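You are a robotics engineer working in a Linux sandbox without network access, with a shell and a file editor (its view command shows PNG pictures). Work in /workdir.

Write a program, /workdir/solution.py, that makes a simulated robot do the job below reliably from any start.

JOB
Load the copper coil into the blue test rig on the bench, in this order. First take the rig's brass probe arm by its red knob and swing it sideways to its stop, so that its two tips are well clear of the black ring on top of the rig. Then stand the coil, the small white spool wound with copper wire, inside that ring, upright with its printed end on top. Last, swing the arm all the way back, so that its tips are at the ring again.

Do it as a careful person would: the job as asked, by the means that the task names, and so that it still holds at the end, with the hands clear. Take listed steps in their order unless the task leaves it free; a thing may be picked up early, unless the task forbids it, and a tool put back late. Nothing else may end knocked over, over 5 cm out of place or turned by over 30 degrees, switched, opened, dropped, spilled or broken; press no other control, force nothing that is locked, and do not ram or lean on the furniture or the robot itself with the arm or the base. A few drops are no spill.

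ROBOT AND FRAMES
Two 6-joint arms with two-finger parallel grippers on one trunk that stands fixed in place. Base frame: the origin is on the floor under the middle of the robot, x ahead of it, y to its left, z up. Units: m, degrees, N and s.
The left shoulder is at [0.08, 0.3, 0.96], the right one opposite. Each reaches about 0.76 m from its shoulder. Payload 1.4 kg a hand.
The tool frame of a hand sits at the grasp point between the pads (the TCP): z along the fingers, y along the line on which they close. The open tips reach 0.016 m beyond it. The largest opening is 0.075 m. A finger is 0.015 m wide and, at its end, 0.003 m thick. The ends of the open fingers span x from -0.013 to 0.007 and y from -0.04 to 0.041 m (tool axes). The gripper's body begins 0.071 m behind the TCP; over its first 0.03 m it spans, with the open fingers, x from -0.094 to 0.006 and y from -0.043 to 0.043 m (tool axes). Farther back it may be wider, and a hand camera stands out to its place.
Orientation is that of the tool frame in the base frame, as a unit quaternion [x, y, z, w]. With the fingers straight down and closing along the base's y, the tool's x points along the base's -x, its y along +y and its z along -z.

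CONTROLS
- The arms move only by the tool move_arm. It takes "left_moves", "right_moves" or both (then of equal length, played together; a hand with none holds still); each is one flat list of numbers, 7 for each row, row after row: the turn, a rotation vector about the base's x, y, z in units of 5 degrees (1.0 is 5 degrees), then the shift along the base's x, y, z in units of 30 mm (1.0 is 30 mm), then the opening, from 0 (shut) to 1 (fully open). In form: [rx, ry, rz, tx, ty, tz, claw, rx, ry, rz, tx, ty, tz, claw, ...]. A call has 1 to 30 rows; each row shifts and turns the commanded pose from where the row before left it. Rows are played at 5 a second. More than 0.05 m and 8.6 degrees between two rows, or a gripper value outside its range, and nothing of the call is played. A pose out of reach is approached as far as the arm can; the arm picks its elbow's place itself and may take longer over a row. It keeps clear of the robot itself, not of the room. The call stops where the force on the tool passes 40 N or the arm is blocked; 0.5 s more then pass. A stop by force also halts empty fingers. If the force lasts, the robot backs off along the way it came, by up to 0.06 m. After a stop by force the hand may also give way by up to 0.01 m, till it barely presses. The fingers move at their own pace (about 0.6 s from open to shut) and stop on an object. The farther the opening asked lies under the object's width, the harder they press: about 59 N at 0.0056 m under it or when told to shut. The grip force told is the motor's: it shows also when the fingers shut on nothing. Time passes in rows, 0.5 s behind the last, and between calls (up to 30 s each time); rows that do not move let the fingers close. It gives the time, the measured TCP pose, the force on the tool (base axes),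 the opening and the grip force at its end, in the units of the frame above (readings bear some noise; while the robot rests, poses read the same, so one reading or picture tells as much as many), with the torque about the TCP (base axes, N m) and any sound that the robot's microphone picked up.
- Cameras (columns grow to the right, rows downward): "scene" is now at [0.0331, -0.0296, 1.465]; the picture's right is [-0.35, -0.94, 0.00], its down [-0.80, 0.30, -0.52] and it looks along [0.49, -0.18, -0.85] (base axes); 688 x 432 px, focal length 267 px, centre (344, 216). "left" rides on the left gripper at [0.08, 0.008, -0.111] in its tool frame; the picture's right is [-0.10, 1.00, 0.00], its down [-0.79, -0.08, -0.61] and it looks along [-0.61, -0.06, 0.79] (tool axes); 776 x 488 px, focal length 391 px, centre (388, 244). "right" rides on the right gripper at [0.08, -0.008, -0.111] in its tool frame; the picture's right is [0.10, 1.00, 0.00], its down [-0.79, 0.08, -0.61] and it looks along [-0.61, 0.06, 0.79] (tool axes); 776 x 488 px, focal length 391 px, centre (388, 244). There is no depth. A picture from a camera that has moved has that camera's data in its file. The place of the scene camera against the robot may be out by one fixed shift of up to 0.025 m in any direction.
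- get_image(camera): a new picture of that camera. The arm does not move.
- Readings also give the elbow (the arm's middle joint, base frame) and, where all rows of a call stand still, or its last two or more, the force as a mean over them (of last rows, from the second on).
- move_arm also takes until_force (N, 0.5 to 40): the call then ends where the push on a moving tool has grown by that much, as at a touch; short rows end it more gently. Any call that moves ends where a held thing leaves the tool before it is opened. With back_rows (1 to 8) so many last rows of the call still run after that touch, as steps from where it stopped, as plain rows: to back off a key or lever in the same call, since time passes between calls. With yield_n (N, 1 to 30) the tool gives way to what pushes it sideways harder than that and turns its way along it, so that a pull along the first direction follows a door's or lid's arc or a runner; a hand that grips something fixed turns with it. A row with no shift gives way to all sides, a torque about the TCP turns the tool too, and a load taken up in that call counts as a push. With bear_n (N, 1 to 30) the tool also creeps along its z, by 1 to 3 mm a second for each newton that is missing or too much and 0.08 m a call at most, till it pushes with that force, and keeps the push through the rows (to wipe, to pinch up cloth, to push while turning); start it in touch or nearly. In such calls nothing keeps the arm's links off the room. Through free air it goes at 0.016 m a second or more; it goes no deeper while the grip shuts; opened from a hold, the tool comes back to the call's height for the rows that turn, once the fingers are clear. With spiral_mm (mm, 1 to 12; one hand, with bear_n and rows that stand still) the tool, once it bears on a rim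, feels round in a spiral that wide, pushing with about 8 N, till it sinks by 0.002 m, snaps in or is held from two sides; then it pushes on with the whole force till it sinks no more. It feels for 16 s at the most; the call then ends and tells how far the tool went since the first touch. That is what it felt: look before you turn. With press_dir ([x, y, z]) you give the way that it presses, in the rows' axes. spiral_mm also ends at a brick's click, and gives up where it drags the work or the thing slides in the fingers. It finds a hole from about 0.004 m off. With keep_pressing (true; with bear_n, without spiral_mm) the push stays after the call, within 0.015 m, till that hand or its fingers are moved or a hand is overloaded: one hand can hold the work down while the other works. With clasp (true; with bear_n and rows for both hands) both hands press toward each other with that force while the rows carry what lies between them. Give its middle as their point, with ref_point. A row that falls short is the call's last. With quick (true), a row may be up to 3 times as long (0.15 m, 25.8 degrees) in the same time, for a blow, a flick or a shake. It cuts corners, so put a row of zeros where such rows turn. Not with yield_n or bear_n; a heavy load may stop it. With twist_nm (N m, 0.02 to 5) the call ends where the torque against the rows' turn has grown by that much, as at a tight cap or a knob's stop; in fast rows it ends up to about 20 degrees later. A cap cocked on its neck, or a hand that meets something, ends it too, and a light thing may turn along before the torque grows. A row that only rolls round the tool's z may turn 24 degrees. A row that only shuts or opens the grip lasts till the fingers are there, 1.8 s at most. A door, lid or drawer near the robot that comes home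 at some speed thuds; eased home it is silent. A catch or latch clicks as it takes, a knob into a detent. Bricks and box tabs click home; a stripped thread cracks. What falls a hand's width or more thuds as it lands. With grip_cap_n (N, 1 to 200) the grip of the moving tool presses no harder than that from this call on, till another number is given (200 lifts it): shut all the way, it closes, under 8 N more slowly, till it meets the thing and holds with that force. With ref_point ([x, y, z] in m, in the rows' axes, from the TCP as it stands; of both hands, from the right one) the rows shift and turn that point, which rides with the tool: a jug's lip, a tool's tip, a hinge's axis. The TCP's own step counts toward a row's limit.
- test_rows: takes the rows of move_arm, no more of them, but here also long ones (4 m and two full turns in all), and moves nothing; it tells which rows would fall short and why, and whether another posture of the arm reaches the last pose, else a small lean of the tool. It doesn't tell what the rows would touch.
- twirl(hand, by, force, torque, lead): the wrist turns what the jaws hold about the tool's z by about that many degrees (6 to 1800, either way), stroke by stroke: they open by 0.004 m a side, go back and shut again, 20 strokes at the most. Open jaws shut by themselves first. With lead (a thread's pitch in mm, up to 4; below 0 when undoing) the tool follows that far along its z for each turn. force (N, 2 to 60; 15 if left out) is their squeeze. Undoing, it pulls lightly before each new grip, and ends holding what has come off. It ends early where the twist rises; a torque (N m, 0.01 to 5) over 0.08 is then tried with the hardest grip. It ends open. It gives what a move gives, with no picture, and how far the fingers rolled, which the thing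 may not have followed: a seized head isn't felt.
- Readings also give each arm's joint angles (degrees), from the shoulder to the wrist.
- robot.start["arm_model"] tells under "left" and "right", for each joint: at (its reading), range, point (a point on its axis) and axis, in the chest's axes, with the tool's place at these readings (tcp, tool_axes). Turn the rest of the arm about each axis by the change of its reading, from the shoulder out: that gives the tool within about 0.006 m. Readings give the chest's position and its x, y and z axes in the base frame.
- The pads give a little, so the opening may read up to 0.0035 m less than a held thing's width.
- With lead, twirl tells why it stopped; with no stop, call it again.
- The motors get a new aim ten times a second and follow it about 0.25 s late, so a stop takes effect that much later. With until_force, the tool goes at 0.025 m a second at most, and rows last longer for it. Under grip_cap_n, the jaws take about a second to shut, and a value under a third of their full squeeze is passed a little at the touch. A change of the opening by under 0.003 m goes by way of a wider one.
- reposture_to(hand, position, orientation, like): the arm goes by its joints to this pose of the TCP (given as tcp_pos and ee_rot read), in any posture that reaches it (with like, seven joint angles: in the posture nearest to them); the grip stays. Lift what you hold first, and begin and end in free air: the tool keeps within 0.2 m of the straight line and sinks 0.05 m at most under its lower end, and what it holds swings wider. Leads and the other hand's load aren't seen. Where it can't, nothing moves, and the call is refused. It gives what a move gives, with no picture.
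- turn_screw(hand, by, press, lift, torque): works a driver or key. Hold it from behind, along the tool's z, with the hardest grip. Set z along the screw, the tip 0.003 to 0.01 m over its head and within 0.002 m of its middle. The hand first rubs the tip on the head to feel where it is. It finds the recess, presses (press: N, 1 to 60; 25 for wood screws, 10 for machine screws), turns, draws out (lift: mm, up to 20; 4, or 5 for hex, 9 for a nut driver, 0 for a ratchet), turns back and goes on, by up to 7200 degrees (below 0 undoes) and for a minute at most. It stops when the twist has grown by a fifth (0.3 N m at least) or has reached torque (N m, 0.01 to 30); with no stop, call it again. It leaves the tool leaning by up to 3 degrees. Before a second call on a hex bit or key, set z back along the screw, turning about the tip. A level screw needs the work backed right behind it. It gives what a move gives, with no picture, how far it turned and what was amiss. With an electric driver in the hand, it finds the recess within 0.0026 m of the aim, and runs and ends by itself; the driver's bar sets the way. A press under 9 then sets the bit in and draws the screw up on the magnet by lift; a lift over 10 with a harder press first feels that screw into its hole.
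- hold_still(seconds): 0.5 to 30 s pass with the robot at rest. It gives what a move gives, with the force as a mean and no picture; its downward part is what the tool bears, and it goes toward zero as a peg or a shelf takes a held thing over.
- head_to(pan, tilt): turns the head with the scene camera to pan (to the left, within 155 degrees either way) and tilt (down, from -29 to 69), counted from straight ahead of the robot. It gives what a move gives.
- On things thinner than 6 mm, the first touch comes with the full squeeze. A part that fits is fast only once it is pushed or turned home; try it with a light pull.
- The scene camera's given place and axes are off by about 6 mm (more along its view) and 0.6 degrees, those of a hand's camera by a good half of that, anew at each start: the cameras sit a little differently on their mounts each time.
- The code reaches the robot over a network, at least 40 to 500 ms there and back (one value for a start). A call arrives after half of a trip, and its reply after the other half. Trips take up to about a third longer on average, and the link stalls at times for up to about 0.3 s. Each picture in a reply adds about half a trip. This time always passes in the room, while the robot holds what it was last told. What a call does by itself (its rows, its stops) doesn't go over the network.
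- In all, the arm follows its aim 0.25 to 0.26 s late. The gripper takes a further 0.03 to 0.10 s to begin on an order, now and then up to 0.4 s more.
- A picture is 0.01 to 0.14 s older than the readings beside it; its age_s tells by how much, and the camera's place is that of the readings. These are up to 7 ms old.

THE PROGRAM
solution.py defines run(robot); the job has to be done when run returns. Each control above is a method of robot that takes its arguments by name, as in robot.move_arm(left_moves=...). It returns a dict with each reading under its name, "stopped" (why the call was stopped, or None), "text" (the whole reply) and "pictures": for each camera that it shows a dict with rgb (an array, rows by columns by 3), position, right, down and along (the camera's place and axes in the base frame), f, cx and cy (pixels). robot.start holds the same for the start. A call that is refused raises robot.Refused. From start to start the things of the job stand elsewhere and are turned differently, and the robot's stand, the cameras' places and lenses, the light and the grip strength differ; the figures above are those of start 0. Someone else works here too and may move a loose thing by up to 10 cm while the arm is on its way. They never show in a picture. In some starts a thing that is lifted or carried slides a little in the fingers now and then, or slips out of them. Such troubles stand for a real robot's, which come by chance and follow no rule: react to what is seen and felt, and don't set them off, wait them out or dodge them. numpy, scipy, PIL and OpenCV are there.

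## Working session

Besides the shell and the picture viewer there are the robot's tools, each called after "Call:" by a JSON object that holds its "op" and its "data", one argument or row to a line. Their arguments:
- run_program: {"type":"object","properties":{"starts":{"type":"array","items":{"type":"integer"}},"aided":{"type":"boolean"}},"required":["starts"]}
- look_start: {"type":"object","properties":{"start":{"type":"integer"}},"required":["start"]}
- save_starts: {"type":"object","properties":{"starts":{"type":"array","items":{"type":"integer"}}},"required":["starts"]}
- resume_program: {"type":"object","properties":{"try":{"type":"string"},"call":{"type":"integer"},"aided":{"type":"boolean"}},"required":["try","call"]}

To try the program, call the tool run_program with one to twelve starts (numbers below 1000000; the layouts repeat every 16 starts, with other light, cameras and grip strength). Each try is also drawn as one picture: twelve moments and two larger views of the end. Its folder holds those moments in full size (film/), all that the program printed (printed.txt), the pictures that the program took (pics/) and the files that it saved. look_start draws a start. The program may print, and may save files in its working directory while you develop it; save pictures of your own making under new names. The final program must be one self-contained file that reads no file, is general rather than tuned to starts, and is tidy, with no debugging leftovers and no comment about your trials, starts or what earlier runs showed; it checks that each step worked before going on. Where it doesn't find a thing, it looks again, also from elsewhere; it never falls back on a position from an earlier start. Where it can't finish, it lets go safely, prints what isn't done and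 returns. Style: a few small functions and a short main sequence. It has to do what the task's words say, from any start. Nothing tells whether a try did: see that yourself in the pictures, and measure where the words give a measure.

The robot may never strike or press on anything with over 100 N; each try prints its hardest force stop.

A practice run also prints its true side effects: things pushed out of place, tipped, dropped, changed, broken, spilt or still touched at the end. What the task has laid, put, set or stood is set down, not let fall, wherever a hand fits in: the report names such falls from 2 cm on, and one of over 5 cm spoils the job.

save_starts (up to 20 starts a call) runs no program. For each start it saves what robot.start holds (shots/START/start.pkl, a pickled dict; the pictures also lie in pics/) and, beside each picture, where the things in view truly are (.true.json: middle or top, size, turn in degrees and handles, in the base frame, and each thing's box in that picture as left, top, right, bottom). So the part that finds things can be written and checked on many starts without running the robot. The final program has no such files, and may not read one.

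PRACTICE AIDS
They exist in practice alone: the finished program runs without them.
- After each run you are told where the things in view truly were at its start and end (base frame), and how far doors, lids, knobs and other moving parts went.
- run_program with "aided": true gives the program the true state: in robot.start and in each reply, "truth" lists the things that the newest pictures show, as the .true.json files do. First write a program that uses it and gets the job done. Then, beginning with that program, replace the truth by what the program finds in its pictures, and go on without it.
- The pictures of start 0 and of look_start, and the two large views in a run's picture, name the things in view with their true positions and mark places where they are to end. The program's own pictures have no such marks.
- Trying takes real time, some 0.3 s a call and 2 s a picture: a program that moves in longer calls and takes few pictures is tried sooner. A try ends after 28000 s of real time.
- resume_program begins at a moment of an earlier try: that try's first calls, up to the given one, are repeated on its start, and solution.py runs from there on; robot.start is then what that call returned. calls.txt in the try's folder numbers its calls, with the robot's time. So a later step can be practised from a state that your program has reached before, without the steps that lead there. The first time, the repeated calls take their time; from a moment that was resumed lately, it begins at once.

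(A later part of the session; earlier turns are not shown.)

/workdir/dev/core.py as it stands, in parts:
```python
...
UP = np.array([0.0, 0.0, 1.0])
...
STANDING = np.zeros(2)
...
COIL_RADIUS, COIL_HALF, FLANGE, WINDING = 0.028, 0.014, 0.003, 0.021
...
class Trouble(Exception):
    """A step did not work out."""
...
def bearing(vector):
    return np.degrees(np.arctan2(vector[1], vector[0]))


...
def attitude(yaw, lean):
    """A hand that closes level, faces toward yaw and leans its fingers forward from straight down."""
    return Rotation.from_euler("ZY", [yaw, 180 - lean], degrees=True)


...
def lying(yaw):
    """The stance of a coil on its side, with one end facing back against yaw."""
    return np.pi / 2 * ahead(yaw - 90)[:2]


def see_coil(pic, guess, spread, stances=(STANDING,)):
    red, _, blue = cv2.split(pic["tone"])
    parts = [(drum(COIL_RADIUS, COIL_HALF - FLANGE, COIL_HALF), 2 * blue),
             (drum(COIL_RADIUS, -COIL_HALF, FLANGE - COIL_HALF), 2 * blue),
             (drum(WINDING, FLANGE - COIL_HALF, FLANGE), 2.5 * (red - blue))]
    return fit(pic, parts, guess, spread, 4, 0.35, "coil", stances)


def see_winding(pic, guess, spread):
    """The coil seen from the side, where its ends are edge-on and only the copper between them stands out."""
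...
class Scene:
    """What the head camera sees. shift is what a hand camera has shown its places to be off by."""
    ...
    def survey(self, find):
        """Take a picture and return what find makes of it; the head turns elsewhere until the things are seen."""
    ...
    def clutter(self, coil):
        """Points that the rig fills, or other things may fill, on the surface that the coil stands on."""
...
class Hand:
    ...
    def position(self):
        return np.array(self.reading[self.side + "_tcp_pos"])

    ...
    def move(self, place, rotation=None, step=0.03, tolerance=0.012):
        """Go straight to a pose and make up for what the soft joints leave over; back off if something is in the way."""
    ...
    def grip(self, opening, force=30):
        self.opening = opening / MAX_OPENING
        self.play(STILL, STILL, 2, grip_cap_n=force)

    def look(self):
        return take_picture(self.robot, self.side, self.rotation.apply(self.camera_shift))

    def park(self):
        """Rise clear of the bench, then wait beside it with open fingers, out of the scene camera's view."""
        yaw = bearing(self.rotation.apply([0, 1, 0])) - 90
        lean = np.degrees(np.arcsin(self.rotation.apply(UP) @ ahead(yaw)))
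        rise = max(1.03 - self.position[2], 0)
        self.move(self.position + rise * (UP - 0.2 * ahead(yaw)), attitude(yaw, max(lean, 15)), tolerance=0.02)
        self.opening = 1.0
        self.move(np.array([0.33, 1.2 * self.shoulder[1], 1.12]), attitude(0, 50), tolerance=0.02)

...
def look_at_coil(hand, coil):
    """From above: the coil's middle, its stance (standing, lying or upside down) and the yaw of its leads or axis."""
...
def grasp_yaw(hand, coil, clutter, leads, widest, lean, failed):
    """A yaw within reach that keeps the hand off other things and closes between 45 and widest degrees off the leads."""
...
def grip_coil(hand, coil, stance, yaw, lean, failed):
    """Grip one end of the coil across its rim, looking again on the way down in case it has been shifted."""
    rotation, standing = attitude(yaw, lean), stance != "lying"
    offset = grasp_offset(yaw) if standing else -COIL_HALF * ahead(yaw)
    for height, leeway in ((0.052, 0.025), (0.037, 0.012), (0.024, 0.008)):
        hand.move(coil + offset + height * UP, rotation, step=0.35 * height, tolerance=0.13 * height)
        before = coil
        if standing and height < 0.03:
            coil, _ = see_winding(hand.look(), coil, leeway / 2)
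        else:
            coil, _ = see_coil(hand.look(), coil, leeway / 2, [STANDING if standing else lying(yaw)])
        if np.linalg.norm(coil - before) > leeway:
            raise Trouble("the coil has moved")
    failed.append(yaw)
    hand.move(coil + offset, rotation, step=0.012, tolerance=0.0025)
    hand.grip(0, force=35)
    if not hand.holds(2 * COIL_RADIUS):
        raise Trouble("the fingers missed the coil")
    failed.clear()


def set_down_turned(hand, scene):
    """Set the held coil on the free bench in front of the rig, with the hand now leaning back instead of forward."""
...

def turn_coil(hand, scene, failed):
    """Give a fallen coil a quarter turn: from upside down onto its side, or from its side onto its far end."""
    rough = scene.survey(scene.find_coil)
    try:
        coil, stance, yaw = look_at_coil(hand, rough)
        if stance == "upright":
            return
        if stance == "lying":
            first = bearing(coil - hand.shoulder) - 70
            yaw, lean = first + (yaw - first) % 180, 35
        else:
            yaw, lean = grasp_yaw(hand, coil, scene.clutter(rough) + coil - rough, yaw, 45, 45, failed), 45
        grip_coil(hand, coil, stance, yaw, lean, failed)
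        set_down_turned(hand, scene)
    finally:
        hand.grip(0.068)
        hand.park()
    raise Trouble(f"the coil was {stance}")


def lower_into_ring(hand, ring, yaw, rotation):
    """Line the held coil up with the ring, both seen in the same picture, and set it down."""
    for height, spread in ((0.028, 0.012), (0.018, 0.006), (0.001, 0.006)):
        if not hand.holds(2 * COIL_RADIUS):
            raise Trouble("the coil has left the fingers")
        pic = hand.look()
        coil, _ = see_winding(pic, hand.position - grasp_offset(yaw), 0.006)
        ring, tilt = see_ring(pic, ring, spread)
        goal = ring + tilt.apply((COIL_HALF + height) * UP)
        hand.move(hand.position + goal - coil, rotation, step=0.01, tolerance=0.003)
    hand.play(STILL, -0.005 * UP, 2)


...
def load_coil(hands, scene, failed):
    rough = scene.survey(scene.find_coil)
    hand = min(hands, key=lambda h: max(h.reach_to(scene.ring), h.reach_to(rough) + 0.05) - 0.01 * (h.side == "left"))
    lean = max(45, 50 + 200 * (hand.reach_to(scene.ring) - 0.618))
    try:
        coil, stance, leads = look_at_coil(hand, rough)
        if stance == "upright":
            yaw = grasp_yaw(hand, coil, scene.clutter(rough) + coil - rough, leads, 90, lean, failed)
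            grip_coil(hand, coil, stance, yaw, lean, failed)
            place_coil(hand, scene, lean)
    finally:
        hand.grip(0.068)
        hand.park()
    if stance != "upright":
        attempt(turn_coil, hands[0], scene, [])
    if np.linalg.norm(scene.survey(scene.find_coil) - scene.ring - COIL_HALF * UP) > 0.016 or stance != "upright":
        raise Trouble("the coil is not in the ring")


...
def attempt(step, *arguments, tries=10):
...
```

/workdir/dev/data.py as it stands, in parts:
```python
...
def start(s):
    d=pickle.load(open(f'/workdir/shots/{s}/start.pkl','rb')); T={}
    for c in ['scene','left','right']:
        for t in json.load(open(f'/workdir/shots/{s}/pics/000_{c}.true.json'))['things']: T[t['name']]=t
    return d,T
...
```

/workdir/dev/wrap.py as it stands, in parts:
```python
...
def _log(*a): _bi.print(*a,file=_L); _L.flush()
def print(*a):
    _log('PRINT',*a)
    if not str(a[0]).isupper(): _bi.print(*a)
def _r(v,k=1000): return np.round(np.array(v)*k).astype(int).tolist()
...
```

Call:
{"op": "run_program", "data": {
  "starts": [0],
  "aided": true
}}

```text
start 0: the program ran to its end; ended at 349 s after 396 calls; force stops 0; side effects: test coil tipped; picture: runs/013_start0/film.png
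truly, at the start (base frame, m): driver test rig contact arm middle [0.527, -0.15, 0.969], turned to 60.0 degrees (shut 0.0, open 60.0); inductor coil middle [0.366, 0.086, 0.874], turned 83.0 degrees; driver test rig cradle top [0.55, 0.0, 0.935], turned -90.0 degrees; coil winder crank middle [0.34, -0.515, 0.956], turned to 0.0 degrees (shut 0.0, open 360.0); capacitor middle [0.33, 0.26, 0.874], turned -90.0 degrees; capacitor middle [0.33, 0.355, 0.872], turned -90.0 degrees; coil winder reset button middle [0.371, -0.435, 0.89], slid to -0.0 (shut 0.0, open 0.004); coil winder chuck middle [0.435, -0.49, 0.995], turned to 0.0 degrees (shut 0.0, open 360.0); power resistor middle [0.33, 0.45, 0.867], turned -90.0 degrees; component meter power switch middle [0.508, 0.322, 0.895], turned to -25.0 degrees (shut -25.0, open 25.0); woofer middle [0.39, -0.26, 0.895], turned -90.0 degrees; sleeved lead middle [0.33, 0.609, 0.865], turned -90.0 degrees; sleeved lead middle [0.37, 0.609, 0.865], turned -90.0 degrees; coil winder supply spool middle [0.6, -0.49, 0.943], turned to 0.0 degrees (shut 0.0, open 360.0); driver test rig sweep button middle [0.421, -0.07, 0.893], slid to -0.0 (shut 0.0, open 0.004); crossover drawer middle [0.454, -0.66, 0.73], slid to 0.0 (shut 0.0, open 0.38)
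truly, at the end (base frame, m): driver test rig contact arm middle [0.527, -0.15, 0.969], turned to 60.0 degrees (shut 0.0, open 60.0); inductor coil middle [0.358, 0.095, 0.888], turned 144.0 degrees; driver test rig cradle top [0.55, 0.0, 0.935], turned -90.0 degrees; capacitor middle [0.33, 0.26, 0.874], turned -90.0 degrees; driver test rig sweep button middle [0.421, -0.07, 0.893], slid to -0.0 (shut 0.0, open 0.004); coil winder chuck middle [0.435, -0.49, 0.995], turned to 0.0 degrees (shut 0.0, open 360.0); driver test rig power switch middle [0.418, -0.11, 0.888], turned to -25.0 degrees (shut -25.0, open 25.0); coil winder crank middle [0.34, -0.515, 0.956], turned to 0.0 degrees (shut 0.0, open 360.0); hand tool drawer middle [0.454, -0.02, 0.73], slid to 0.0 (shut 0.0, open 0.38); woofer middle [0.39, -0.26, 0.895], turned -90.0 degrees; capacitor middle [0.33, 0.355, 0.872], turned -90.0 degrees; component meter power switch middle [0.508, 0.322, 0.895], turned to -25.0 degrees (shut -25.0, open 25.0); component meter range dial middle [0.51, 0.38, 0.9], turned to 0.0 degrees (shut 0.0, open 120.0); coil winder supply spool middle [0.6, -0.49, 0.943], turned to 0.0 degrees (shut 0.0, open 360.0); woofer middle [0.59, -0.26, 0.895], turned -90.0 degrees; power resistor middle [0.33, 0.45, 0.867], turned -90.0 degrees
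truly, parts that move: driver test rig contact arm turns from 0 (shut) to 60 (open) degrees: 60 at the start, 60 to 60 on the way, 60 at the end; coil winder crank turns from 0 (shut) to 360 (open) degrees: 0 at the start, 0 to 0 on the way, 0 at the end; coil winder reset button slides from 0 (shut) to 4 (open) mm: -0 at the start, -0 to -0 on the way, -0 at the end; coil winder chuck turns from 0 (shut) to 360 (open) degrees: 0 at the start, 0 to 0 on the way, 0 at the end; component meter power switch turns from -25 (shut) to 25 (open) degrees: -25 at the start, -25 to -25 on the way, -25 at the end; coil winder supply spool turns from 0 (shut) to 360 (open) degrees: 0 at the start, 0 to 0 on the way, 0 at the end; driver test rig sweep button slides from 0 (shut) to 4 (open) mm: -0 at the start, -0 to -0 on the way, -0 at the end; crossover drawer slides from 0 (shut) to 380 (open) mm: 0 at the start, 0 to 0 on the way, 0 at the end
 the ring.
Trying again: the scene camera does not see the ring.
Trying again: the scene camera does not see the ring.
Trying again: the scene camera does not see the ring.
Trying again: the scene camera does not see the ring.
Trying again: the scene camera does not see the ring.
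Trying again: the scene camera does not see the ring.
Trying again: the scene camera does not see the ring.
Trying again: the scene camera does not see the ring.
Trying again: the scene camera does not see the ring.
Trying again: the scene camera does not see the ring.
Trying again: the scene camera does not see the ring.
Trying again: the scene camera does not see the ring.
Trying again: the scene camera does not see the ring.
Trying again: the scene camera does not see the ring.
Trying again: the scene camera does not see the ring.
Trying again: the scene camera does not see the ring.
Trying again: the scene camera does not see the ring.
Trying again: the scene camera does not see the ring.
Trying again: the scene camera does not see the ring.
Trying again: the scene camera does not see the ring.
Trying again: the scene camera does not see the ring.
Trying again: the scene camera does not see the ring.
Trying again: the scene camera does not see the ring.
Trying again: the scene camera does not see the ring.
Trying again: the scene camera does not see the ring.
Trying again: the scene camera does not see the ring.
Trying again: the scene camera does not see the ring.
Trying again: the scene camera does not see the ring.
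Trying again: the scene camera does not see the ring.
Trying again: the scene camera does not see the ring.
Trying again: the scene camera does not see the ring.
Trying again: the scene camera does not see the ring.
Trying again: the scene camera does not see the ring.
Trying again: the scene camera does not see the ring.
Trying again: the scene camera does not see the ring.
Trying again: the scene camera does not see the ring.
Trying again: the scene camera does not see the ring.
Trying again: the scene camera does not see the ring.
Trying again: the scene camera does not see the ring.
Trying again: the scene camera does not see the ring.
Trying again: the scene camera does not see the ring.
Trying again: the scene camera does not see the ring.
Trying again: the scene camera does not see the ring.
Trying again: the scene camera does not see the ring.
Gave up: the scene camera does not see the ring. Not done: stand the coil in the ring, swing the probe arm back.
```

```bash
cd /workdir; grep -v "PEAK ring" runs/013_start0/dev.txt | cut -c1-210 | head -70
```

```text
1 t=1.2 l n=3 p=[306, 300, 1033] yaw=-0 lean=15 F=[4, 0, 2] w=0.075 | [366, 86, 874] t0 y83.0 a60
2 t=3.0 l n=6 p=[329, 360, 1120] yaw=0 lean=50 F=[1, -1, 2] w=0.075 | [366, 86, 874] t0 y83.0 a60
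   FIT fingers #0 at=[334, 363, 1122] d=[5, 3, 3] tilt=[0, 0] score=0.48 | [366, 86, 874] t0 y83.0 a60
4 t=4.8 r n=3 p=[238, -461, 1034] yaw=-0 lean=15 F=[3, 0, 3] w=0.075 | [366, 86, 874] t0 y83.0 a60
5 t=6.6 r n=6 p=[331, -362, 1119] yaw=0 lean=50 F=[2, -1, 4] w=0.075 | [366, 86, 874] t0 y83.0 a60
   FIT fingers #1 at=[334, -366, 1115] d=[3, -4, -4] tilt=[0, 0] score=0.46 | [366, 86, 874] t0 y83.0 a60
   PEAK knob at=[518, -192, 978] score=0.98 second=0.00 | [366, 86, 874] t0 y83.0 a60
   PEAK probe arm at=[102, 192, 0] score=0.87 second=0.13 | [366, 86, 874] t0 y83.0 a60
   ARMYAW 60.2
   PEAK coil at=[380, 90, 888] score=0.95 second=0.23 | [366, 86, 874] t0 y83.0 a60
   SCENEERR [14, 4, 0]
11 t=13.1 l n=10 p=[347, 92, 1023] yaw=-1 lean=30 F=[0, 2, -1] w=0.075 | [366, 86, 874] t0 y83.0 a60
12 t=14.1 l n=2 p=[352, 90, 989] yaw=-0 lean=25 F=[1, -2, 3] w=0.075 | [366, 86, 874] t0 y83.0 a60
   FIT coil #3 at=[374, 93, 874] d=[-6, 3, 0] tilt=[1, -1] score=0.51 | [366, 86, 874] t0 y83.0 a60
   INK 0.0086
   LOOK upright 83  | [366, 86, 874] t0 y83.0 a60
14 t=22.5 l n=10 p=[372, 90, 930] yaw=30 lean=44 F=[0, 3, 1] w=0.075 | [366, 86, 874] t0 y83.0 a60
   FIT coil #4 at=[377, 89, 878] d=[3, -5, 4] tilt=[1, -3] score=0.54 | [366, 86, 874] t0 y83.0 a60
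16 t=24.3 l n=1 p=[373, 88, 919] yaw=30 lean=45 F=[-2, 5, -1] w=0.075 | [366, 86, 874] t0 y83.0 a60
   FIT coil #5 at=[377, 89, 878] d=[0, 0, 0] tilt=[1, -3] score=0.52 | [366, 86, 874] t0 y83.0 a60
18 t=26.1 l n=2 p=[375, 85, 912] yaw=30 lean=45 F=[0, 0, 2] w=0.075 | [366, 86, 874] t0 y83.0 a60
19 t=26.9 l n=1 p=[374, 87, 907] yaw=30 lean=45 F=[0, -1, 2] w=0.075 | [366, 86, 874] t0 y83.0 a60
   FIT coil's winding #6 at=[376, 88, 879] d=[-1, 0, 0] tilt=[3, -7] score=0.80 | [366, 86, 874] t0 y83.0 a60
21 t=28.3 l n=2 p=[373, 87, 885] yaw=30 lean=45 F=[0, 0, 2] w=0.075 | [366, 86, 874] t0 y83.0 a60
22 t=30.1 l n=2 p=[373, 87, 882] yaw=30 lean=45 F=[0, 0, 2] w=0.055 | [366, 86, 874] t0 y83.0 a60
23 t=31.3 l n=3 p=[355, 90, 917] yaw=30 lean=44 F=[0, 0, -3] w=0.055 | [346, 89, 908] t2 y83.0 a60
24 t=33.9 l n=10 p=[358, 96, 924] yaw=56 lean=16 F=[-6, 2, -3] w=0.055 | [349, 89, 921] t29 y112.0 a60
25 t=37.1 l n=13 p=[357, 96, 914] yaw=56 lean=-34 F=[-5, 1, -2] w=0.055 | [353, 91, 918] t79 y137.0 a60
26 t=38.3 l n=3 p=[359, 95, 893] yaw=55 lean=-35 F=[0, 0, 1] w=0.055 | [355, 91, 897] t79 y137.0 a60
27 t=40.0 l n=2 p=[358, 94, 894] yaw=55 lean=-35 F=[2, 0, 0] w=0.068 | [358, 95, 888] t90 y144.0 a60
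28 t=42.5 l n=9 p=[344, 73, 1011] yaw=55 lean=8 F=[-5, 4, -4] w=0.068 | [358, 95, 888] t90 y144.0 a60 left hand out of reach, approached as far as the arm can: row 9 (row 9: joint 4 at its end (1 is at the shou
29 t=45.6 l n=12 p=[328, 360, 1123] yaw=0 lean=50 F=[0, -2, 0] w=0.075 | [358, 95, 888] t90 y144.0 a60
   PEAK coil at=[848, -236, 888] score=0.23 second=0.18 | [358, 95, 888] t90 y144.0 a60
   SCENEERR None
32 t=49.7 l n=10 p=[327, 97, 1038] yaw=-1 lean=30 F=[-2, 4, -4] w=0.075 | [358, 95, 888] t90 y144.0 a60
33 t=50.7 l n=2 p=[330, 95, 1002] yaw=0 lean=25 F=[0, 0, 2] w=0.075 | [358, 95, 888] t90 y144.0 a60
   FIT coil #8 at=[366, 104, 889] d=[8, 9, 1] tilt=[79, -47] score=0.56 | [358, 95, 888] t90 y144.0 a60
   INK 0.0003
   LOOK lying -121  | [358, 95, 888] t90 y144.0 a60
35 t=61.6 l n=17 p=[358, 90, 939] yaw=59 lean=34 F=[-3, 4, -1] w=0.075 | [358, 95, 888] t90 y144.0 a60
   FIT coil #9 at=[368, 103, 894] d=[3, -1, 5] tilt=[79, -51] score=0.36 | [358, 95, 888] t90 y144.0 a60
37 t=63.1 l n=1 p=[362, 87, 934] yaw=59 lean=34 F=[-1, 4, 0] w=0.075 | [358, 95, 888] t90 y144.0 a60
   FIT coil #10 at=[368, 102, 893] d=[0, -1, 0] tilt=[79, -52] score=0.32 | [358, 95, 888] t90 y144.0 a60
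39 t=65.3 l n=2 p=[362, 89, 932] yaw=59 lean=35 F=[-2, 0, 0] w=0.068 | [358, 95, 888] t90 y144.0 a60
40 t=66.3 l n=4 p=[359, 85, 970] yaw=59 lean=35 F=[2, -3, 2] w=0.068 | [358, 95, 888] t90 y144.0 a60 left hand out of reach, approached as far as the arm can: row 2 (row 2: joint 4 at its end (1 is at the shoul
41 t=67.1 l n=3 p=[358, 85, 970] yaw=59 lean=35 F=[-2, 3, -2] w=0.068 | [358, 95, 888] t90 y144.0 a60 left hand out of reach, approached as far as the arm can: row 1 (row 1: joint 4 at its end (1 is at the shou
42 t=68.3 l n=3 p=[364, 94, 908] yaw=59 lean=35 F=[4, -4, 1] w=0.068 | [358, 95, 888] t90 y144.0 a60
PRINT Trying again: the left hand does not get to its place.
PRINT Trying again: the scene camera does not see the ring.
PRINT Trying again: the scene camera does not see the ring.
PRINT Trying again: the scene camera does not see the ring.
PRINT Trying again: the scene camera does not see the ring.
PRINT Trying again: the scene camera does not see the ring.
PRINT Trying again: the scene camera does not see the ring.
PRINT Trying again: the scene camera does not see the ring.
PRINT Trying again: the scene camera does not see the ring.
PRINT Trying again: the scene camera does not see the ring.
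PRINT Trying again: the scene camera does not see the ring.
PRINT Trying again: the scene camera does not see the ring.
PRINT Trying again: the scene camera does not see the ring.
PRINT Trying again: the scene camera does not see the ring.
PRINT Trying again: the scene camera does not see the ring.
PRINT Trying again: the scene camera does not see the ring.
PRINT Trying again: the scene camera does not see the ring.
PRINT Trying again: the scene camera does not see the ring.
PRINT Trying again: the scene camera does not see the ring.
PRINT Trying again: the scene camera does not see the ring.
PRINT Trying again: the scene camera does not see the ring.
PRINT Trying again: the scene camera does not see the ring.
PRINT Trying again: the scene camera does not see the ring.
```

View /workdir/runs/013_start0/film.png

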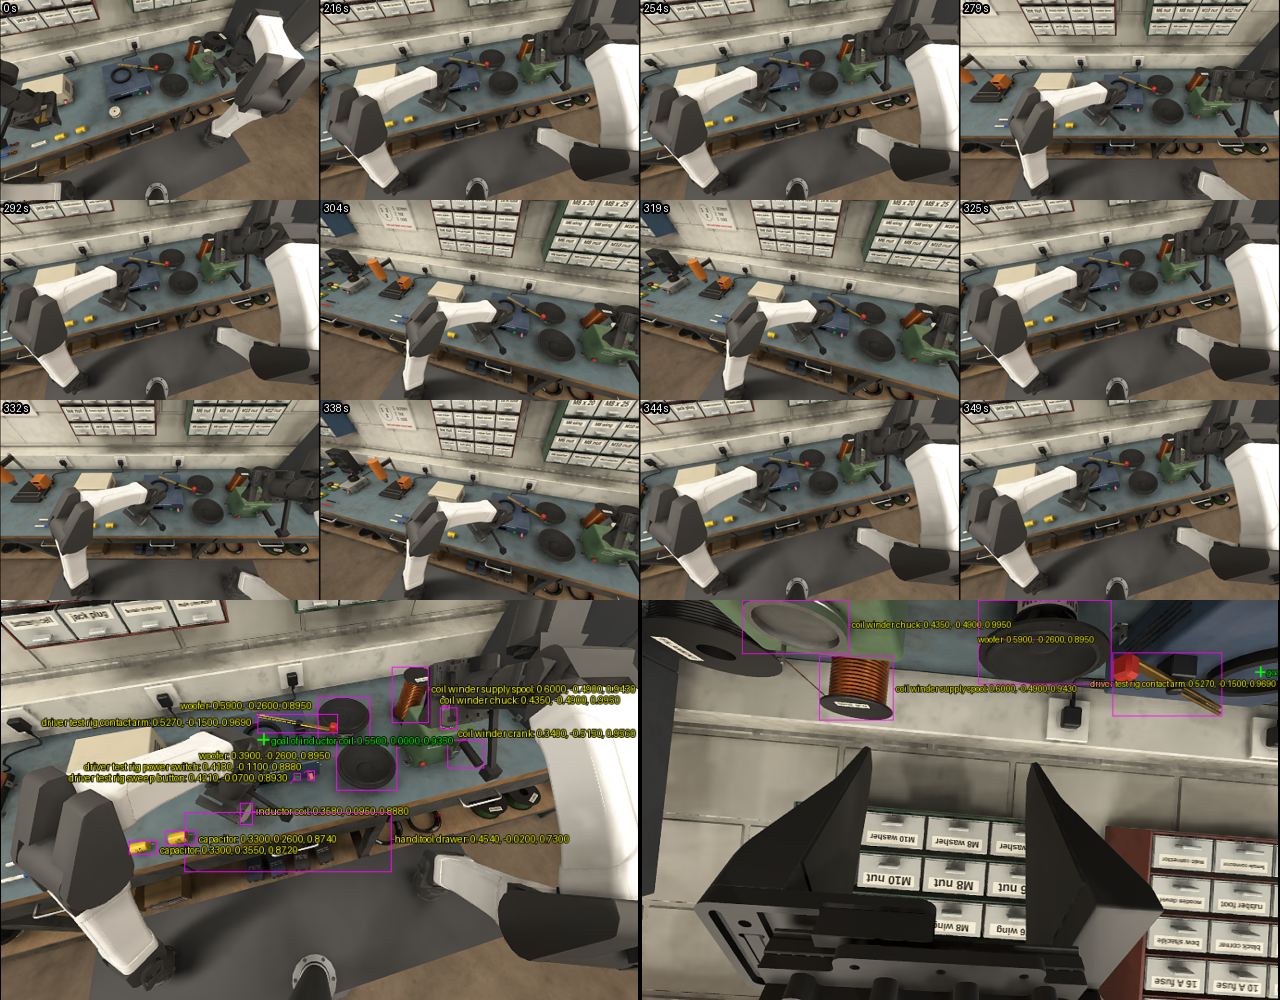

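```bash
cd /workdir; python3 dev/ov.py pics/o1.png 13.0:7,8,9,10
```

```text
(no output)
```

View /workdir/pics/o1.png

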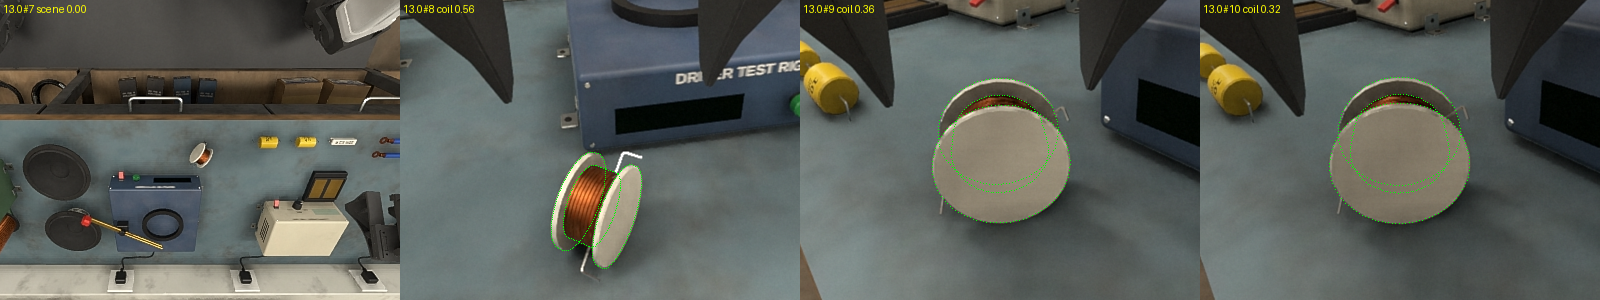

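```bash
cd /workdir; python3 - <<'E'
s=open('dev/core.py').read()
def rep(a,b):
    global s
    assert s.count(a)==1,(a,s.count(a))
    s=s.replace(a,b)
rep('''attitude(yaw, max(lean, 15)), tolerance=0.02)''','''attitude(yaw, max(lean, 15)), tolerance=0.1)''')
rep('''def see_coil(pic, guess, spread, stances=(STANDING,)):''','''def see_coil(pic, guess, spread, stances=(STANDING,), least=0.35):''')
rep('''0.35, "coil", stances)''','''least, "coil", stances)''')
rep('''        if standing and height < 0.03:
            coil, _ = see_winding(hand.look(), coil, leeway / 2)
        else:
            coil, _ = see_coil(hand.look(), coil, leeway / 2, [STANDING if standing else lying(yaw)])
''','''        if standing:
            coil, _ = (see_coil if height > 0.03 else see_winding)(hand.look(), coil, leeway / 2)
        else:
            coil, _ = see_coil(hand.look(), coil, leeway / 2, [lying(yaw)], least=0.18)
''')
a=s.index('def turn_coil'); b=s.index('def lower_into_ring')
s=s[:a]+'''def turn_coil(hand, scene, rough, failed):
    """Give a fallen coil a quarter turn: from upside down onto its side, or from its side onto its far end."""
    try:
        coil, stance, yaw = look_at_coil(hand, rough)
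        if stance == "lying":
            first = bearing(coil - hand.shoulder) - 70
            grip_coil(hand, coil, stance, first + (yaw - first) % 180, 35, failed)
        elif stance == "upside down":
            yaw = grasp_yaw(hand, coil, scene.clutter(rough) + coil - rough, yaw, 45, 45, failed)
            grip_coil(hand, coil, stance, yaw, 45, failed)
        if stance != "upright":
            set_down_turned(hand, scene)
    finally:
        hand.grip(0.068)
        hand.park()


'''+s[b:]
rep('''        attempt(turn_coil, hands[0], scene, [])
    if np.linalg.norm(scene.survey(scene.find_coil) - scene.ring - COIL_HALF * UP) > 0.016 or stance != "upright":
''','''        turn_coil(hands[0], scene, rough, failed)
        raise Trouble(f"the coil was {stance}")
    if np.linalg.norm(scene.survey(scene.find_coil) - scene.ring - COIL_HALF * UP) > 0.016:
''')
open('dev/core.py','w').write(s)
E
cat > dev/prelude.py <<'E'


# ================= dev prelude: make the coil fall over =================
_load=load_coil; _first=[1]; _fc=Scene.find_coil
def _fc2(s):
    try: p=_fc(s)
    except Trouble: p=None
    t=np.array(_T['inductor coil']['centre']); _log('   SCENEERR',None if p is None else _r(p-t))
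    _FITS.append(dict(name='scene',pic={k:s.pic[k] for k in('position','right','down','along','f','cx','cy')},jpg=cv2.imencode('.png',s.pic['rgb'])[1],ring=s.ring,truth=dict(_T),c=t,rv=np.zeros(3),solids=[],score=0))
    return p if p is not None and np.linalg.norm(p-t)<.03 else t
Scene.find_coil=_fc2
def swing_arm(*a): pass
def see_leads(*a): return _T['inductor coil']['yaw']
def _shift(hand,scene,rng):
    rough=scene.survey(scene.find_coil)
    try:
        coil,stance,yaw=look_at_coil(hand,rough)
        if stance!='lying': return
        first = bearing(coil - hand.shoulder) - 70
        grip_coil(hand, coil, stance, first + (yaw - first) % 180, 35, [])
        z=hand.position[2]; p=np.r_[scene.ring[:2]+[rng.uniform(-.23,-.18),rng.uniform(-.08,.12)],z]; R=attitude(rng.uniform(-80,20),35)
        hand.move(hand.position+.04*UP); hand.move(p+.04*UP,R); hand.move(p,R,tolerance=.004)
    finally:
        hand.grip(0.068); hand.park()
def load_coil(hands,scene,failed):
    hand=hands[0]; rng=np.random.default_rng(int(1e4*hands[1].robot.start['left_tcp_pos'][2]+1e4*scene.ring[1]))
    if _first:
        rough=scene.survey(scene.find_coil)
        try:
            coil,stance,leads=look_at_coil(hand,rough)
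            yaw=grasp_yaw(hand,coil,scene.clutter(rough)+coil-rough,leads,45,45,failed)
            grip_coil(hand,coil,stance,yaw,45,failed); _first.clear()
            set_down_turned(hand,scene)
        finally:
            hand.grip(0.068); hand.park()
        _shift(hand,scene,rng)
    for _ in range(6):
        rough=scene.survey(scene.find_coil)
        if _T['inductor coil']['tilt']<10: return
        try: turn_coil(hand,scene,rough,failed)
        except Trouble as t: print('turn:',t)
E
cat dev/core.py dev/wrap.py dev/prelude.py > solution.py; python3 -c "import solution"; rm -f dev.txt
```

```text
(no output)
```

Call:
{"op": "run_program", "data": {
  "starts": [1,5,7,10],
  "aided": true
}}

```text
start 1: the program ran to its end; ended at 290 s after 159 calls; force stops 0; side effects: test coil tipped; picture: runs/014_start1/film.png
truly, at the start (base frame, m): driver test rig contact arm middle [0.577, -0.2, 0.969], turned to 60.0 degrees (shut 0.0, open 60.0); inductor coil middle [0.448, 0.016, 0.874], turned -66.0 degrees; driver test rig cradle top [0.6, -0.05, 0.935], turned -90.0 degrees; capacitor middle [0.38, 0.305, 0.872], turned -90.0 degrees; capacitor middle [0.38, 0.21, 0.874], turned -90.0 degrees; coil winder crank middle [0.39, -0.565, 0.956], turned to 0.0 degrees (shut 0.0, open 360.0); power resistor middle [0.38, 0.4, 0.867], turned -90.0 degrees; coil winder reset button middle [0.421, -0.485, 0.89], slid to -0.0 (shut 0.0, open 0.004); coil winder chuck middle [0.485, -0.54, 0.995], turned to 0.0 degrees (shut 0.0, open 360.0); component meter range dial middle [0.56, 0.33, 0.9], turned to 0.0 degrees (shut 0.0, open 120.0); woofer middle [0.44, -0.31, 0.895], turned -90.0 degrees; component meter power switch middle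 [0.558, 0.272, 0.895], turned to -25.0 degrees (shut -25.0, open 25.0); sleeved lead middle [0.38, 0.559, 0.865], turned -90.0 degrees; sleeved lead middle [0.42, 0.559, 0.865], turned -90.0 degrees; driver test rig power switch middle [0.468, -0.16, 0.888], turned to -25.0 degrees (shut -25.0, open 25.0); coil winder supply spool middle [0.65, -0.54, 0.943], turned to 0.0 degrees (shut 0.0, open 360.0)
truly, at the end (base frame, m): driver test rig contact arm middle [0.577, -0.2, 0.969], turned to 60.0 degrees (shut 0.0, open 60.0); inductor coil middle [0.352, 0.038, 0.888], turned -106.0 degrees; driver test rig cradle top [0.6, -0.05, 0.935], turned -90.0 degrees; woofer middle [0.44, -0.31, 0.895], turned -90.0 degrees; capacitor middle [0.38, 0.305, 0.872], turned -90.0 degrees; power resistor middle [0.38, 0.4, 0.867], turned -90.0 degrees; coil winder chuck middle [0.485, -0.54, 0.995], turned to 0.0 degrees (shut 0.0, open 360.0); coil winder crank middle [0.39, -0.565, 0.956], turned to 0.0 degrees (shut 0.0, open 360.0); coil winder reset button middle [0.421, -0.485, 0.89], slid to -0.0 (shut 0.0, open 0.004); capacitor middle [0.38, 0.21, 0.874], turned -90.0 degrees; component meter range dial middle [0.56, 0.33, 0.9], turned to 0.0 degrees (shut 0.0, open 120.0); sleeved lead middle [0.38, 0.559, 0.865], turned -90.0 degrees; component meter power switch middle [0.558, 0.272, 0.895], turned to -25.0 degrees (shut -25.0, open 25.0); sleeved lead middle [0.42, 0.559, 0.865], turned -90.0 degrees; driver test rig power switch middle [0.468, -0.16, 0.888], turned to -25.0 degrees (shut -25.0, open 25.0); driver test rig sweep button middle [0.471, -0.12, 0.893], slid to -0.0 (shut 0.0, open 0.004)
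truly, parts that move: driver test rig contact arm turns from 0 (shut) to 60 (open) degrees: 60 at the start, 60 to 60 on the way, 60 at the end; coil winder crank turns from 0 (shut) to 360 (open) degrees: 0 at the start, 0 to 0 on the way, 0 at the end; coil winder reset button slides from 0 (shut) to 4 (open) mm: -0 at the start, -0 to -0 on the way, -0 at the end; coil winder chuck turns from 0 (shut) to 360 (open) degrees: 0 at the start, 0 to 0 on the way, 0 at the end; component meter range dial turns from 0 (shut) to 120 (open) degrees: 0 at the start, 0 to 0 on the way, 0 at the end; component meter power switch turns from -25 (shut) to 25 (open) degrees: -25 at the start, -25 to -25 on the way, -25 at the end; driver test rig power switch turns from -25 (shut) to 25 (open) degrees: -25 at the start, -25 to -25 on the way, -25 at the end; coil winder supply spool turns from 0 (shut) to 360 (open) degrees: 0 at the start, 0 to 0 on the way, 0 at the end
turn: the fingers missed the coil
turn: the fingers missed the coil
turn: the fingers missed the coil
turn: the fingers missed the coil
turn: the fingers missed the coil
turn: the fingers missed the coil

start 5: the program ran to its end; ended at 229 s after 122 calls; force stops 0; side effects: none; picture: runs/014_start5/film.png
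truly, at the start (base frame, m): driver test rig contact arm middle [0.527, -0.2, 0.969], turned to 60.0 degrees (shut 0.0, open 60.0); inductor coil middle [0.372, -0.039, 0.874], turned 32.0 degrees; driver test rig cradle top [0.55, -0.05, 0.935], turned -90.0 degrees; capacitor middle [0.33, 0.305, 0.872], turned -90.0 degrees; component meter power switch middle [0.508, 0.272, 0.895], turned to -25.0 degrees (shut -25.0, open 25.0); capacitor middle [0.33, 0.21, 0.874], turned -90.0 degrees; power resistor middle [0.33, 0.4, 0.867], turned -90.0 degrees; coil winder crank middle [0.34, -0.565, 0.956], turned to 0.0 degrees (shut 0.0, open 360.0); coil winder reset button middle [0.371, -0.485, 0.89], slid to -0.0 (shut 0.0, open 0.004); coil winder chuck middle [0.435, -0.54, 0.995], turned to 0.0 degrees (shut 0.0, open 360.0); sleeved lead middle [0.37, 0.559, 0.865], turned -90.0 degrees; woofer middle [0.39, -0.31, 0.895], turned -90.0 degrees; sleeved lead middle [0.33, 0.559, 0.865], turned -90.0 degrees; jack drawer middle [0.454, 0.57, 0.73], slid to 0.0 (shut 0.0, open 0.38); component meter cord middle [0.746, 0.297, 0.869]; coil winder supply spool middle [0.6, -0.54, 0.943], turned to 0.0 degrees (shut 0.0, open 360.0)
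truly, at the end (base frame, m): driver test rig contact arm middle [0.527, -0.2, 0.969], turned to 60.0 degrees (shut 0.0, open 60.0); inductor coil middle [0.353, 0.059, 0.874], turned 99.0 degrees; driver test rig cradle top [0.55, -0.05, 0.935], turned -90.0 degrees; woofer middle [0.39, -0.31, 0.895], turned -90.0 degrees; coil winder chuck middle [0.435, -0.54, 0.995], turned to 0.0 degrees (shut 0.0, open 360.0); capacitor middle [0.33, 0.305, 0.872], turned -90.0 degrees; power resistor middle [0.33, 0.4, 0.867], turned -90.0 degrees; coil winder crank middle [0.34, -0.565, 0.956], turned to 0.0 degrees (shut 0.0, open 360.0); coil winder reset button middle [0.371, -0.485, 0.89], slid to -0.0 (shut 0.0, open 0.004); component meter range dial middle [0.51, 0.33, 0.9], turned to 0.0 degrees (shut 0.0, open 120.0); capacitor middle [0.33, 0.21, 0.874], turned -90.0 degrees; component meter power switch middle [0.508, 0.272, 0.895], turned to -25.0 degrees (shut -25.0, open 25.0); sleeved lead middle [0.33, 0.559, 0.865], turned -90.0 degrees; sleeved lead middle [0.37, 0.559, 0.865], turned -90.0 degrees; driver test rig power switch middle [0.418, -0.16, 0.888], turned to -25.0 degrees (shut -25.0, open 25.0); woofer middle [0.59, -0.31, 0.895], turned -90.0 degrees
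truly, parts that move: driver test rig contact arm turns from 0 (shut) to 60 (open) degrees: 60 at the start, 60 to 60 on the way, 60 at the end; component meter power switch turns from -25 (shut) to 25 (open) degrees: -25 at the start, -25 to -25 on the way, -25 at the end; coil winder crank turns from 0 (shut) to 360 (open) degrees: 0 at the start, 0 to 0 on the way, 0 at the end; coil winder reset button slides from 0 (shut) to 4 (open) mm: -0 at the start, -0 to -0 on the way, -0 at the end; coil winder chuck turns from 0 (shut) to 360 (open) degrees: 0 at the start, 0 to 0 on the way, 0 at the end; jack drawer slides from 0 (shut) to 380 (open) mm: 0 at the start, 0 to 0 on the way, 0 at the end; coil winder supply spool turns from 0 (shut) to 360 (open) degrees: 0 at the start, 0 to 0 on the way, 0 at the end; driver test rig power switch turns from -25 (shut) to 25 (open) degrees: -25 at the start, -25 to -25 on the way, -25 at the end

start 7: the program ran to its end; ended at 219 s after 115 calls; force stops 0; side effects: test coil tipped; picture: runs/014_start7/film.png
truly, at the start (base frame, m): driver test rig contact arm middle [0.577, -0.05, 0.969], turned to 60.0 degrees (shut 0.0, open 60.0); inductor coil middle [0.373, 0.102, 0.874], turned -132.0 degrees; driver test rig cradle top [0.6, 0.1, 0.935], turned -90.0 degrees; capacitor middle [0.38, 0.36, 0.874], turned -90.0 degrees; coil winder crank middle [0.39, -0.415, 0.956], turned to 0.0 degrees (shut 0.0, open 360.0); capacitor middle [0.38, 0.455, 0.872], turned -90.0 degrees; woofer middle [0.44, -0.16, 0.895], turned -90.0 degrees; coil winder chuck middle [0.485, -0.39, 0.995], turned to 0.0 degrees (shut 0.0, open 360.0); power resistor middle [0.38, 0.55, 0.867], turned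 -90.0 degrees; driver test rig sweep button middle [0.471, 0.03, 0.893], slid to -0.0 (shut 0.0, open 0.004); driver test rig power switch middle [0.468, -0.01, 0.888], turned to -25.0 degrees (shut -25.0, open 25.0); hand tool drawer middle [0.504, 0.08, 0.73], slid to 0.0 (shut 0.0, open 0.38); coil winder supply spool middle [0.65, -0.39, 0.943], turned to 0.0 degrees (shut 0.0, open 360.0); crossover drawer middle [0.504, -0.56, 0.73], slid to 0.0 (shut 0.0, open 0.38); woofer middle [0.64, -0.16, 0.895], turned -90.0 degrees; empty bobbin middle [0.66, -0.53, 0.874], turned 0.0 degrees
truly, at the end (base frame, m): driver test rig contact arm middle [0.577, -0.05, 0.969], turned to 60.0 degrees (shut 0.0, open 60.0); inductor coil middle [0.375, 0.062, 0.887], turned -81.0 degrees; driver test rig cradle top [0.6, 0.1, 0.935], turned -90.0 degrees; coil winder crank middle [0.39, -0.415, 0.956], turned to 0.0 degrees (shut 0.0, open 360.0); coil winder chuck middle [0.485, -0.39, 0.995], turned to 0.0 degrees (shut 0.0, open 360.0); capacitor middle [0.38, 0.36, 0.874], turned -90.0 degrees; coil winder reset button middle [0.421, -0.335, 0.89], slid to -0.0 (shut 0.0, open 0.004); capacitor middle [0.38, 0.455, 0.872], turned -90.0 degrees; woofer middle [0.44, -0.16, 0.895], turned -90.0 degrees; power resistor middle [0.38, 0.55, 0.867], turned -90.0 degrees; component meter power switch middle [0.558, 0.422, 0.895], turned to -25.0 degrees (shut -25.0, open 25.0); component meter range dial middle [0.56, 0.48, 0.9], turned to 0.0 degrees (shut 0.0, open 120.0); coil winder supply spool middle [0.65, -0.39, 0.943], turned to 0.0 degrees (shut 0.0, open 360.0); empty bobbin middle [0.58, -0.53, 0.874], turned 0.0 degrees; driver test rig sweep button middle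 [0.471, 0.03, 0.893], slid to -0.0 (shut 0.0, open 0.004); woofer middle [0.64, -0.16, 0.895], turned -90.0 degrees
truly, parts that move: driver test rig contact arm turns from 0 (shut) to 60 (open) degrees: 60 at the start, 60 to 60 on the way, 60 at the end; coil winder crank turns from 0 (shut) to 360 (open) degrees: 0 at the start, 0 to 0 on the way, 0 at the end; coil winder chuck turns from 0 (shut) to 360 (open) degrees: 0 at the start, 0 to 0 on the way, 0 at the end; driver test rig sweep button slides from 0 (shut) to 4 (open) mm: -0 at the start, -0 to -0 on the way, -0 at the end; driver test rig power switch turns from -25 (shut) to 25 (open) degrees: -25 at the start, -25 to -25 on the way, -25 at the end; hand tool drawer slides from 0 (shut) to 380 (open) mm: 0 at the start, 0 to 0 on the way, 0 at the end; coil winder supply spool turns from 0 (shut) to 360 (open) degrees: 0 at the start, 0 to 0 on the way, 0 at the end; crossover drawer slides from 0 (shut) to 380 (open) mm: 0 at the start, 0 to 0 on the way, 0 at the end
Trying again: the coil has moved.
turn: the hand camera does not see the coil
turn: the hand camera does not see the coil
turn: the hand camera does not see the coil
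turn: the hand camera does not see the coil
turn: the hand camera does not see the coil
turn: the hand camera does not see the coil

start 10: the program ran to its end; ended at 198 s after 101 calls; force stops 0; side effects: none; picture: runs/014_start10/film.png
truly, at the start (base frame, m): driver test rig contact arm middle [0.577, -0.05, 0.969], turned to 60.0 degrees (shut 0.0, open 60.0); inductor coil middle [0.37, 0.14, 0.874], turned 165.0 degrees; driver test rig cradle top [0.6, 0.1, 0.935], turned -90.0 degrees; capacitor middle [0.38, 0.36, 0.874], turned -90.0 degrees; coil winder crank middle [0.39, -0.415, 0.956], turned to 0.0 degrees (shut 0.0, open 360.0); capacitor middle [0.38, 0.455, 0.872], turned -90.0 degrees; woofer middle [0.44, -0.16, 0.895], turned -90.0 degrees; coil winder chuck middle [0.485, -0.39, 0.995], turned to 0.0 degrees (shut 0.0, open 360.0); power resistor middle [0.38, 0.55, 0.867], turned -90.0 degrees; driver test rig sweep button middle [0.471, 0.03, 0.893], slid to -0.0 (shut 0.0, open 0.004); driver test rig power switch middle [0.468, -0.01, 0.888], turned to -25.0 degrees (shut -25.0, open 25.0); hand tool drawer middle [0.504, 0.08, 0.73], slid to 0.0 (shut 0.0, open 0.38); coil winder supply spool middle [0.65, -0.39, 0.943], turned to 0.0 degrees (shut 0.0, open 360.0); crossover drawer middle [0.504, -0.56, 0.73], slid to 0.0 (shut 0.0, open 0.38); woofer middle [0.64, -0.16, 0.895], turned -90.0 degrees; empty bobbin middle [0.66, -0.53, 0.874], turned 0.0 degrees
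truly, at the end (base frame, m): driver test rig contact arm middle [0.577, -0.05, 0.969], turned to 60.0 degrees (shut 0.0, open 60.0); inductor coil middle [0.398, 0.196, 0.874], turned -164.0 degrees; driver test rig cradle top [0.6, 0.1, 0.935], turned -90.0 degrees; coil winder crank middle [0.39, -0.415, 0.956], turned to 0.0 degrees (shut 0.0, open 360.0); coil winder chuck middle [0.485, -0.39, 0.995], turned to 0.0 degrees (shut 0.0, open 360.0); capacitor middle [0.38, 0.36, 0.874], turned -90.0 degrees; coil winder reset button middle [0.421, -0.335, 0.89], slid to -0.0 (shut 0.0, open 0.004); capacitor middle [0.38, 0.455, 0.872], turned -90.0 degrees; woofer middle [0.44, -0.16, 0.895], turned -90.0 degrees; power resistor middle [0.38, 0.55, 0.867], turned -90.0 degrees; component meter power switch middle [0.558, 0.422, 0.895], turned to -25.0 degrees (shut -25.0, open 25.0); component meter range dial middle [0.56, 0.48, 0.9], turned to 0.0 degrees (shut 0.0, open 120.0); coil winder supply spool middle [0.65, -0.39, 0.943], turned to 0.0 degrees (shut 0.0, open 360.0); empty bobbin middle [0.58, -0.53, 0.874], turned 0.0 degrees; driver test rig sweep button middle [0.471, 0.03, 0.893], slid to -0.0 (shut 0.0, open 0.004); woofer middle [0.64, -0.16, 0.895], turned -90.0 degrees
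truly, parts that move: driver test rig contact arm turns from 0 (shut) to 60 (open) degrees: 60 at the start, 60 to 60 on the way, 60 at the end; coil winder crank turns from 0 (shut) to 360 (open) degrees: 0 at the start, 0 to 0 on the way, 0 at the end; coil winder chuck turns from 0 (shut) to 360 (open) degrees: 0 at the start, 0 to 0 on the way, 0 at the end; driver test rig sweep button slides from 0 (shut) to 4 (open) mm: -0 at the start, -0 to -0 on the way, -0 at the end; driver test rig power switch turns from -25 (shut) to 25 (open) degrees: -25 at the start, -25 to -25 on the way, -25 at the end; hand tool drawer slides from 0 (shut) to 380 (open) mm: 0 at the start, 0 to 0 on the way, 0 at the end; coil winder supply spool turns from 0 (shut) to 360 (open) degrees: 0 at the start, 0 to 0 on the way, 0 at the end; crossover drawer slides from 0 (shut) to 380 (open) mm: 0 at the start, 0 to 0 on the way, 0 at the end
Trying again: the left hand was stopped: stopped in row 5 (left hand): the held thing left the tool; the commanded pose is now the measured one.
turn: the hand camera does not see the coil
```

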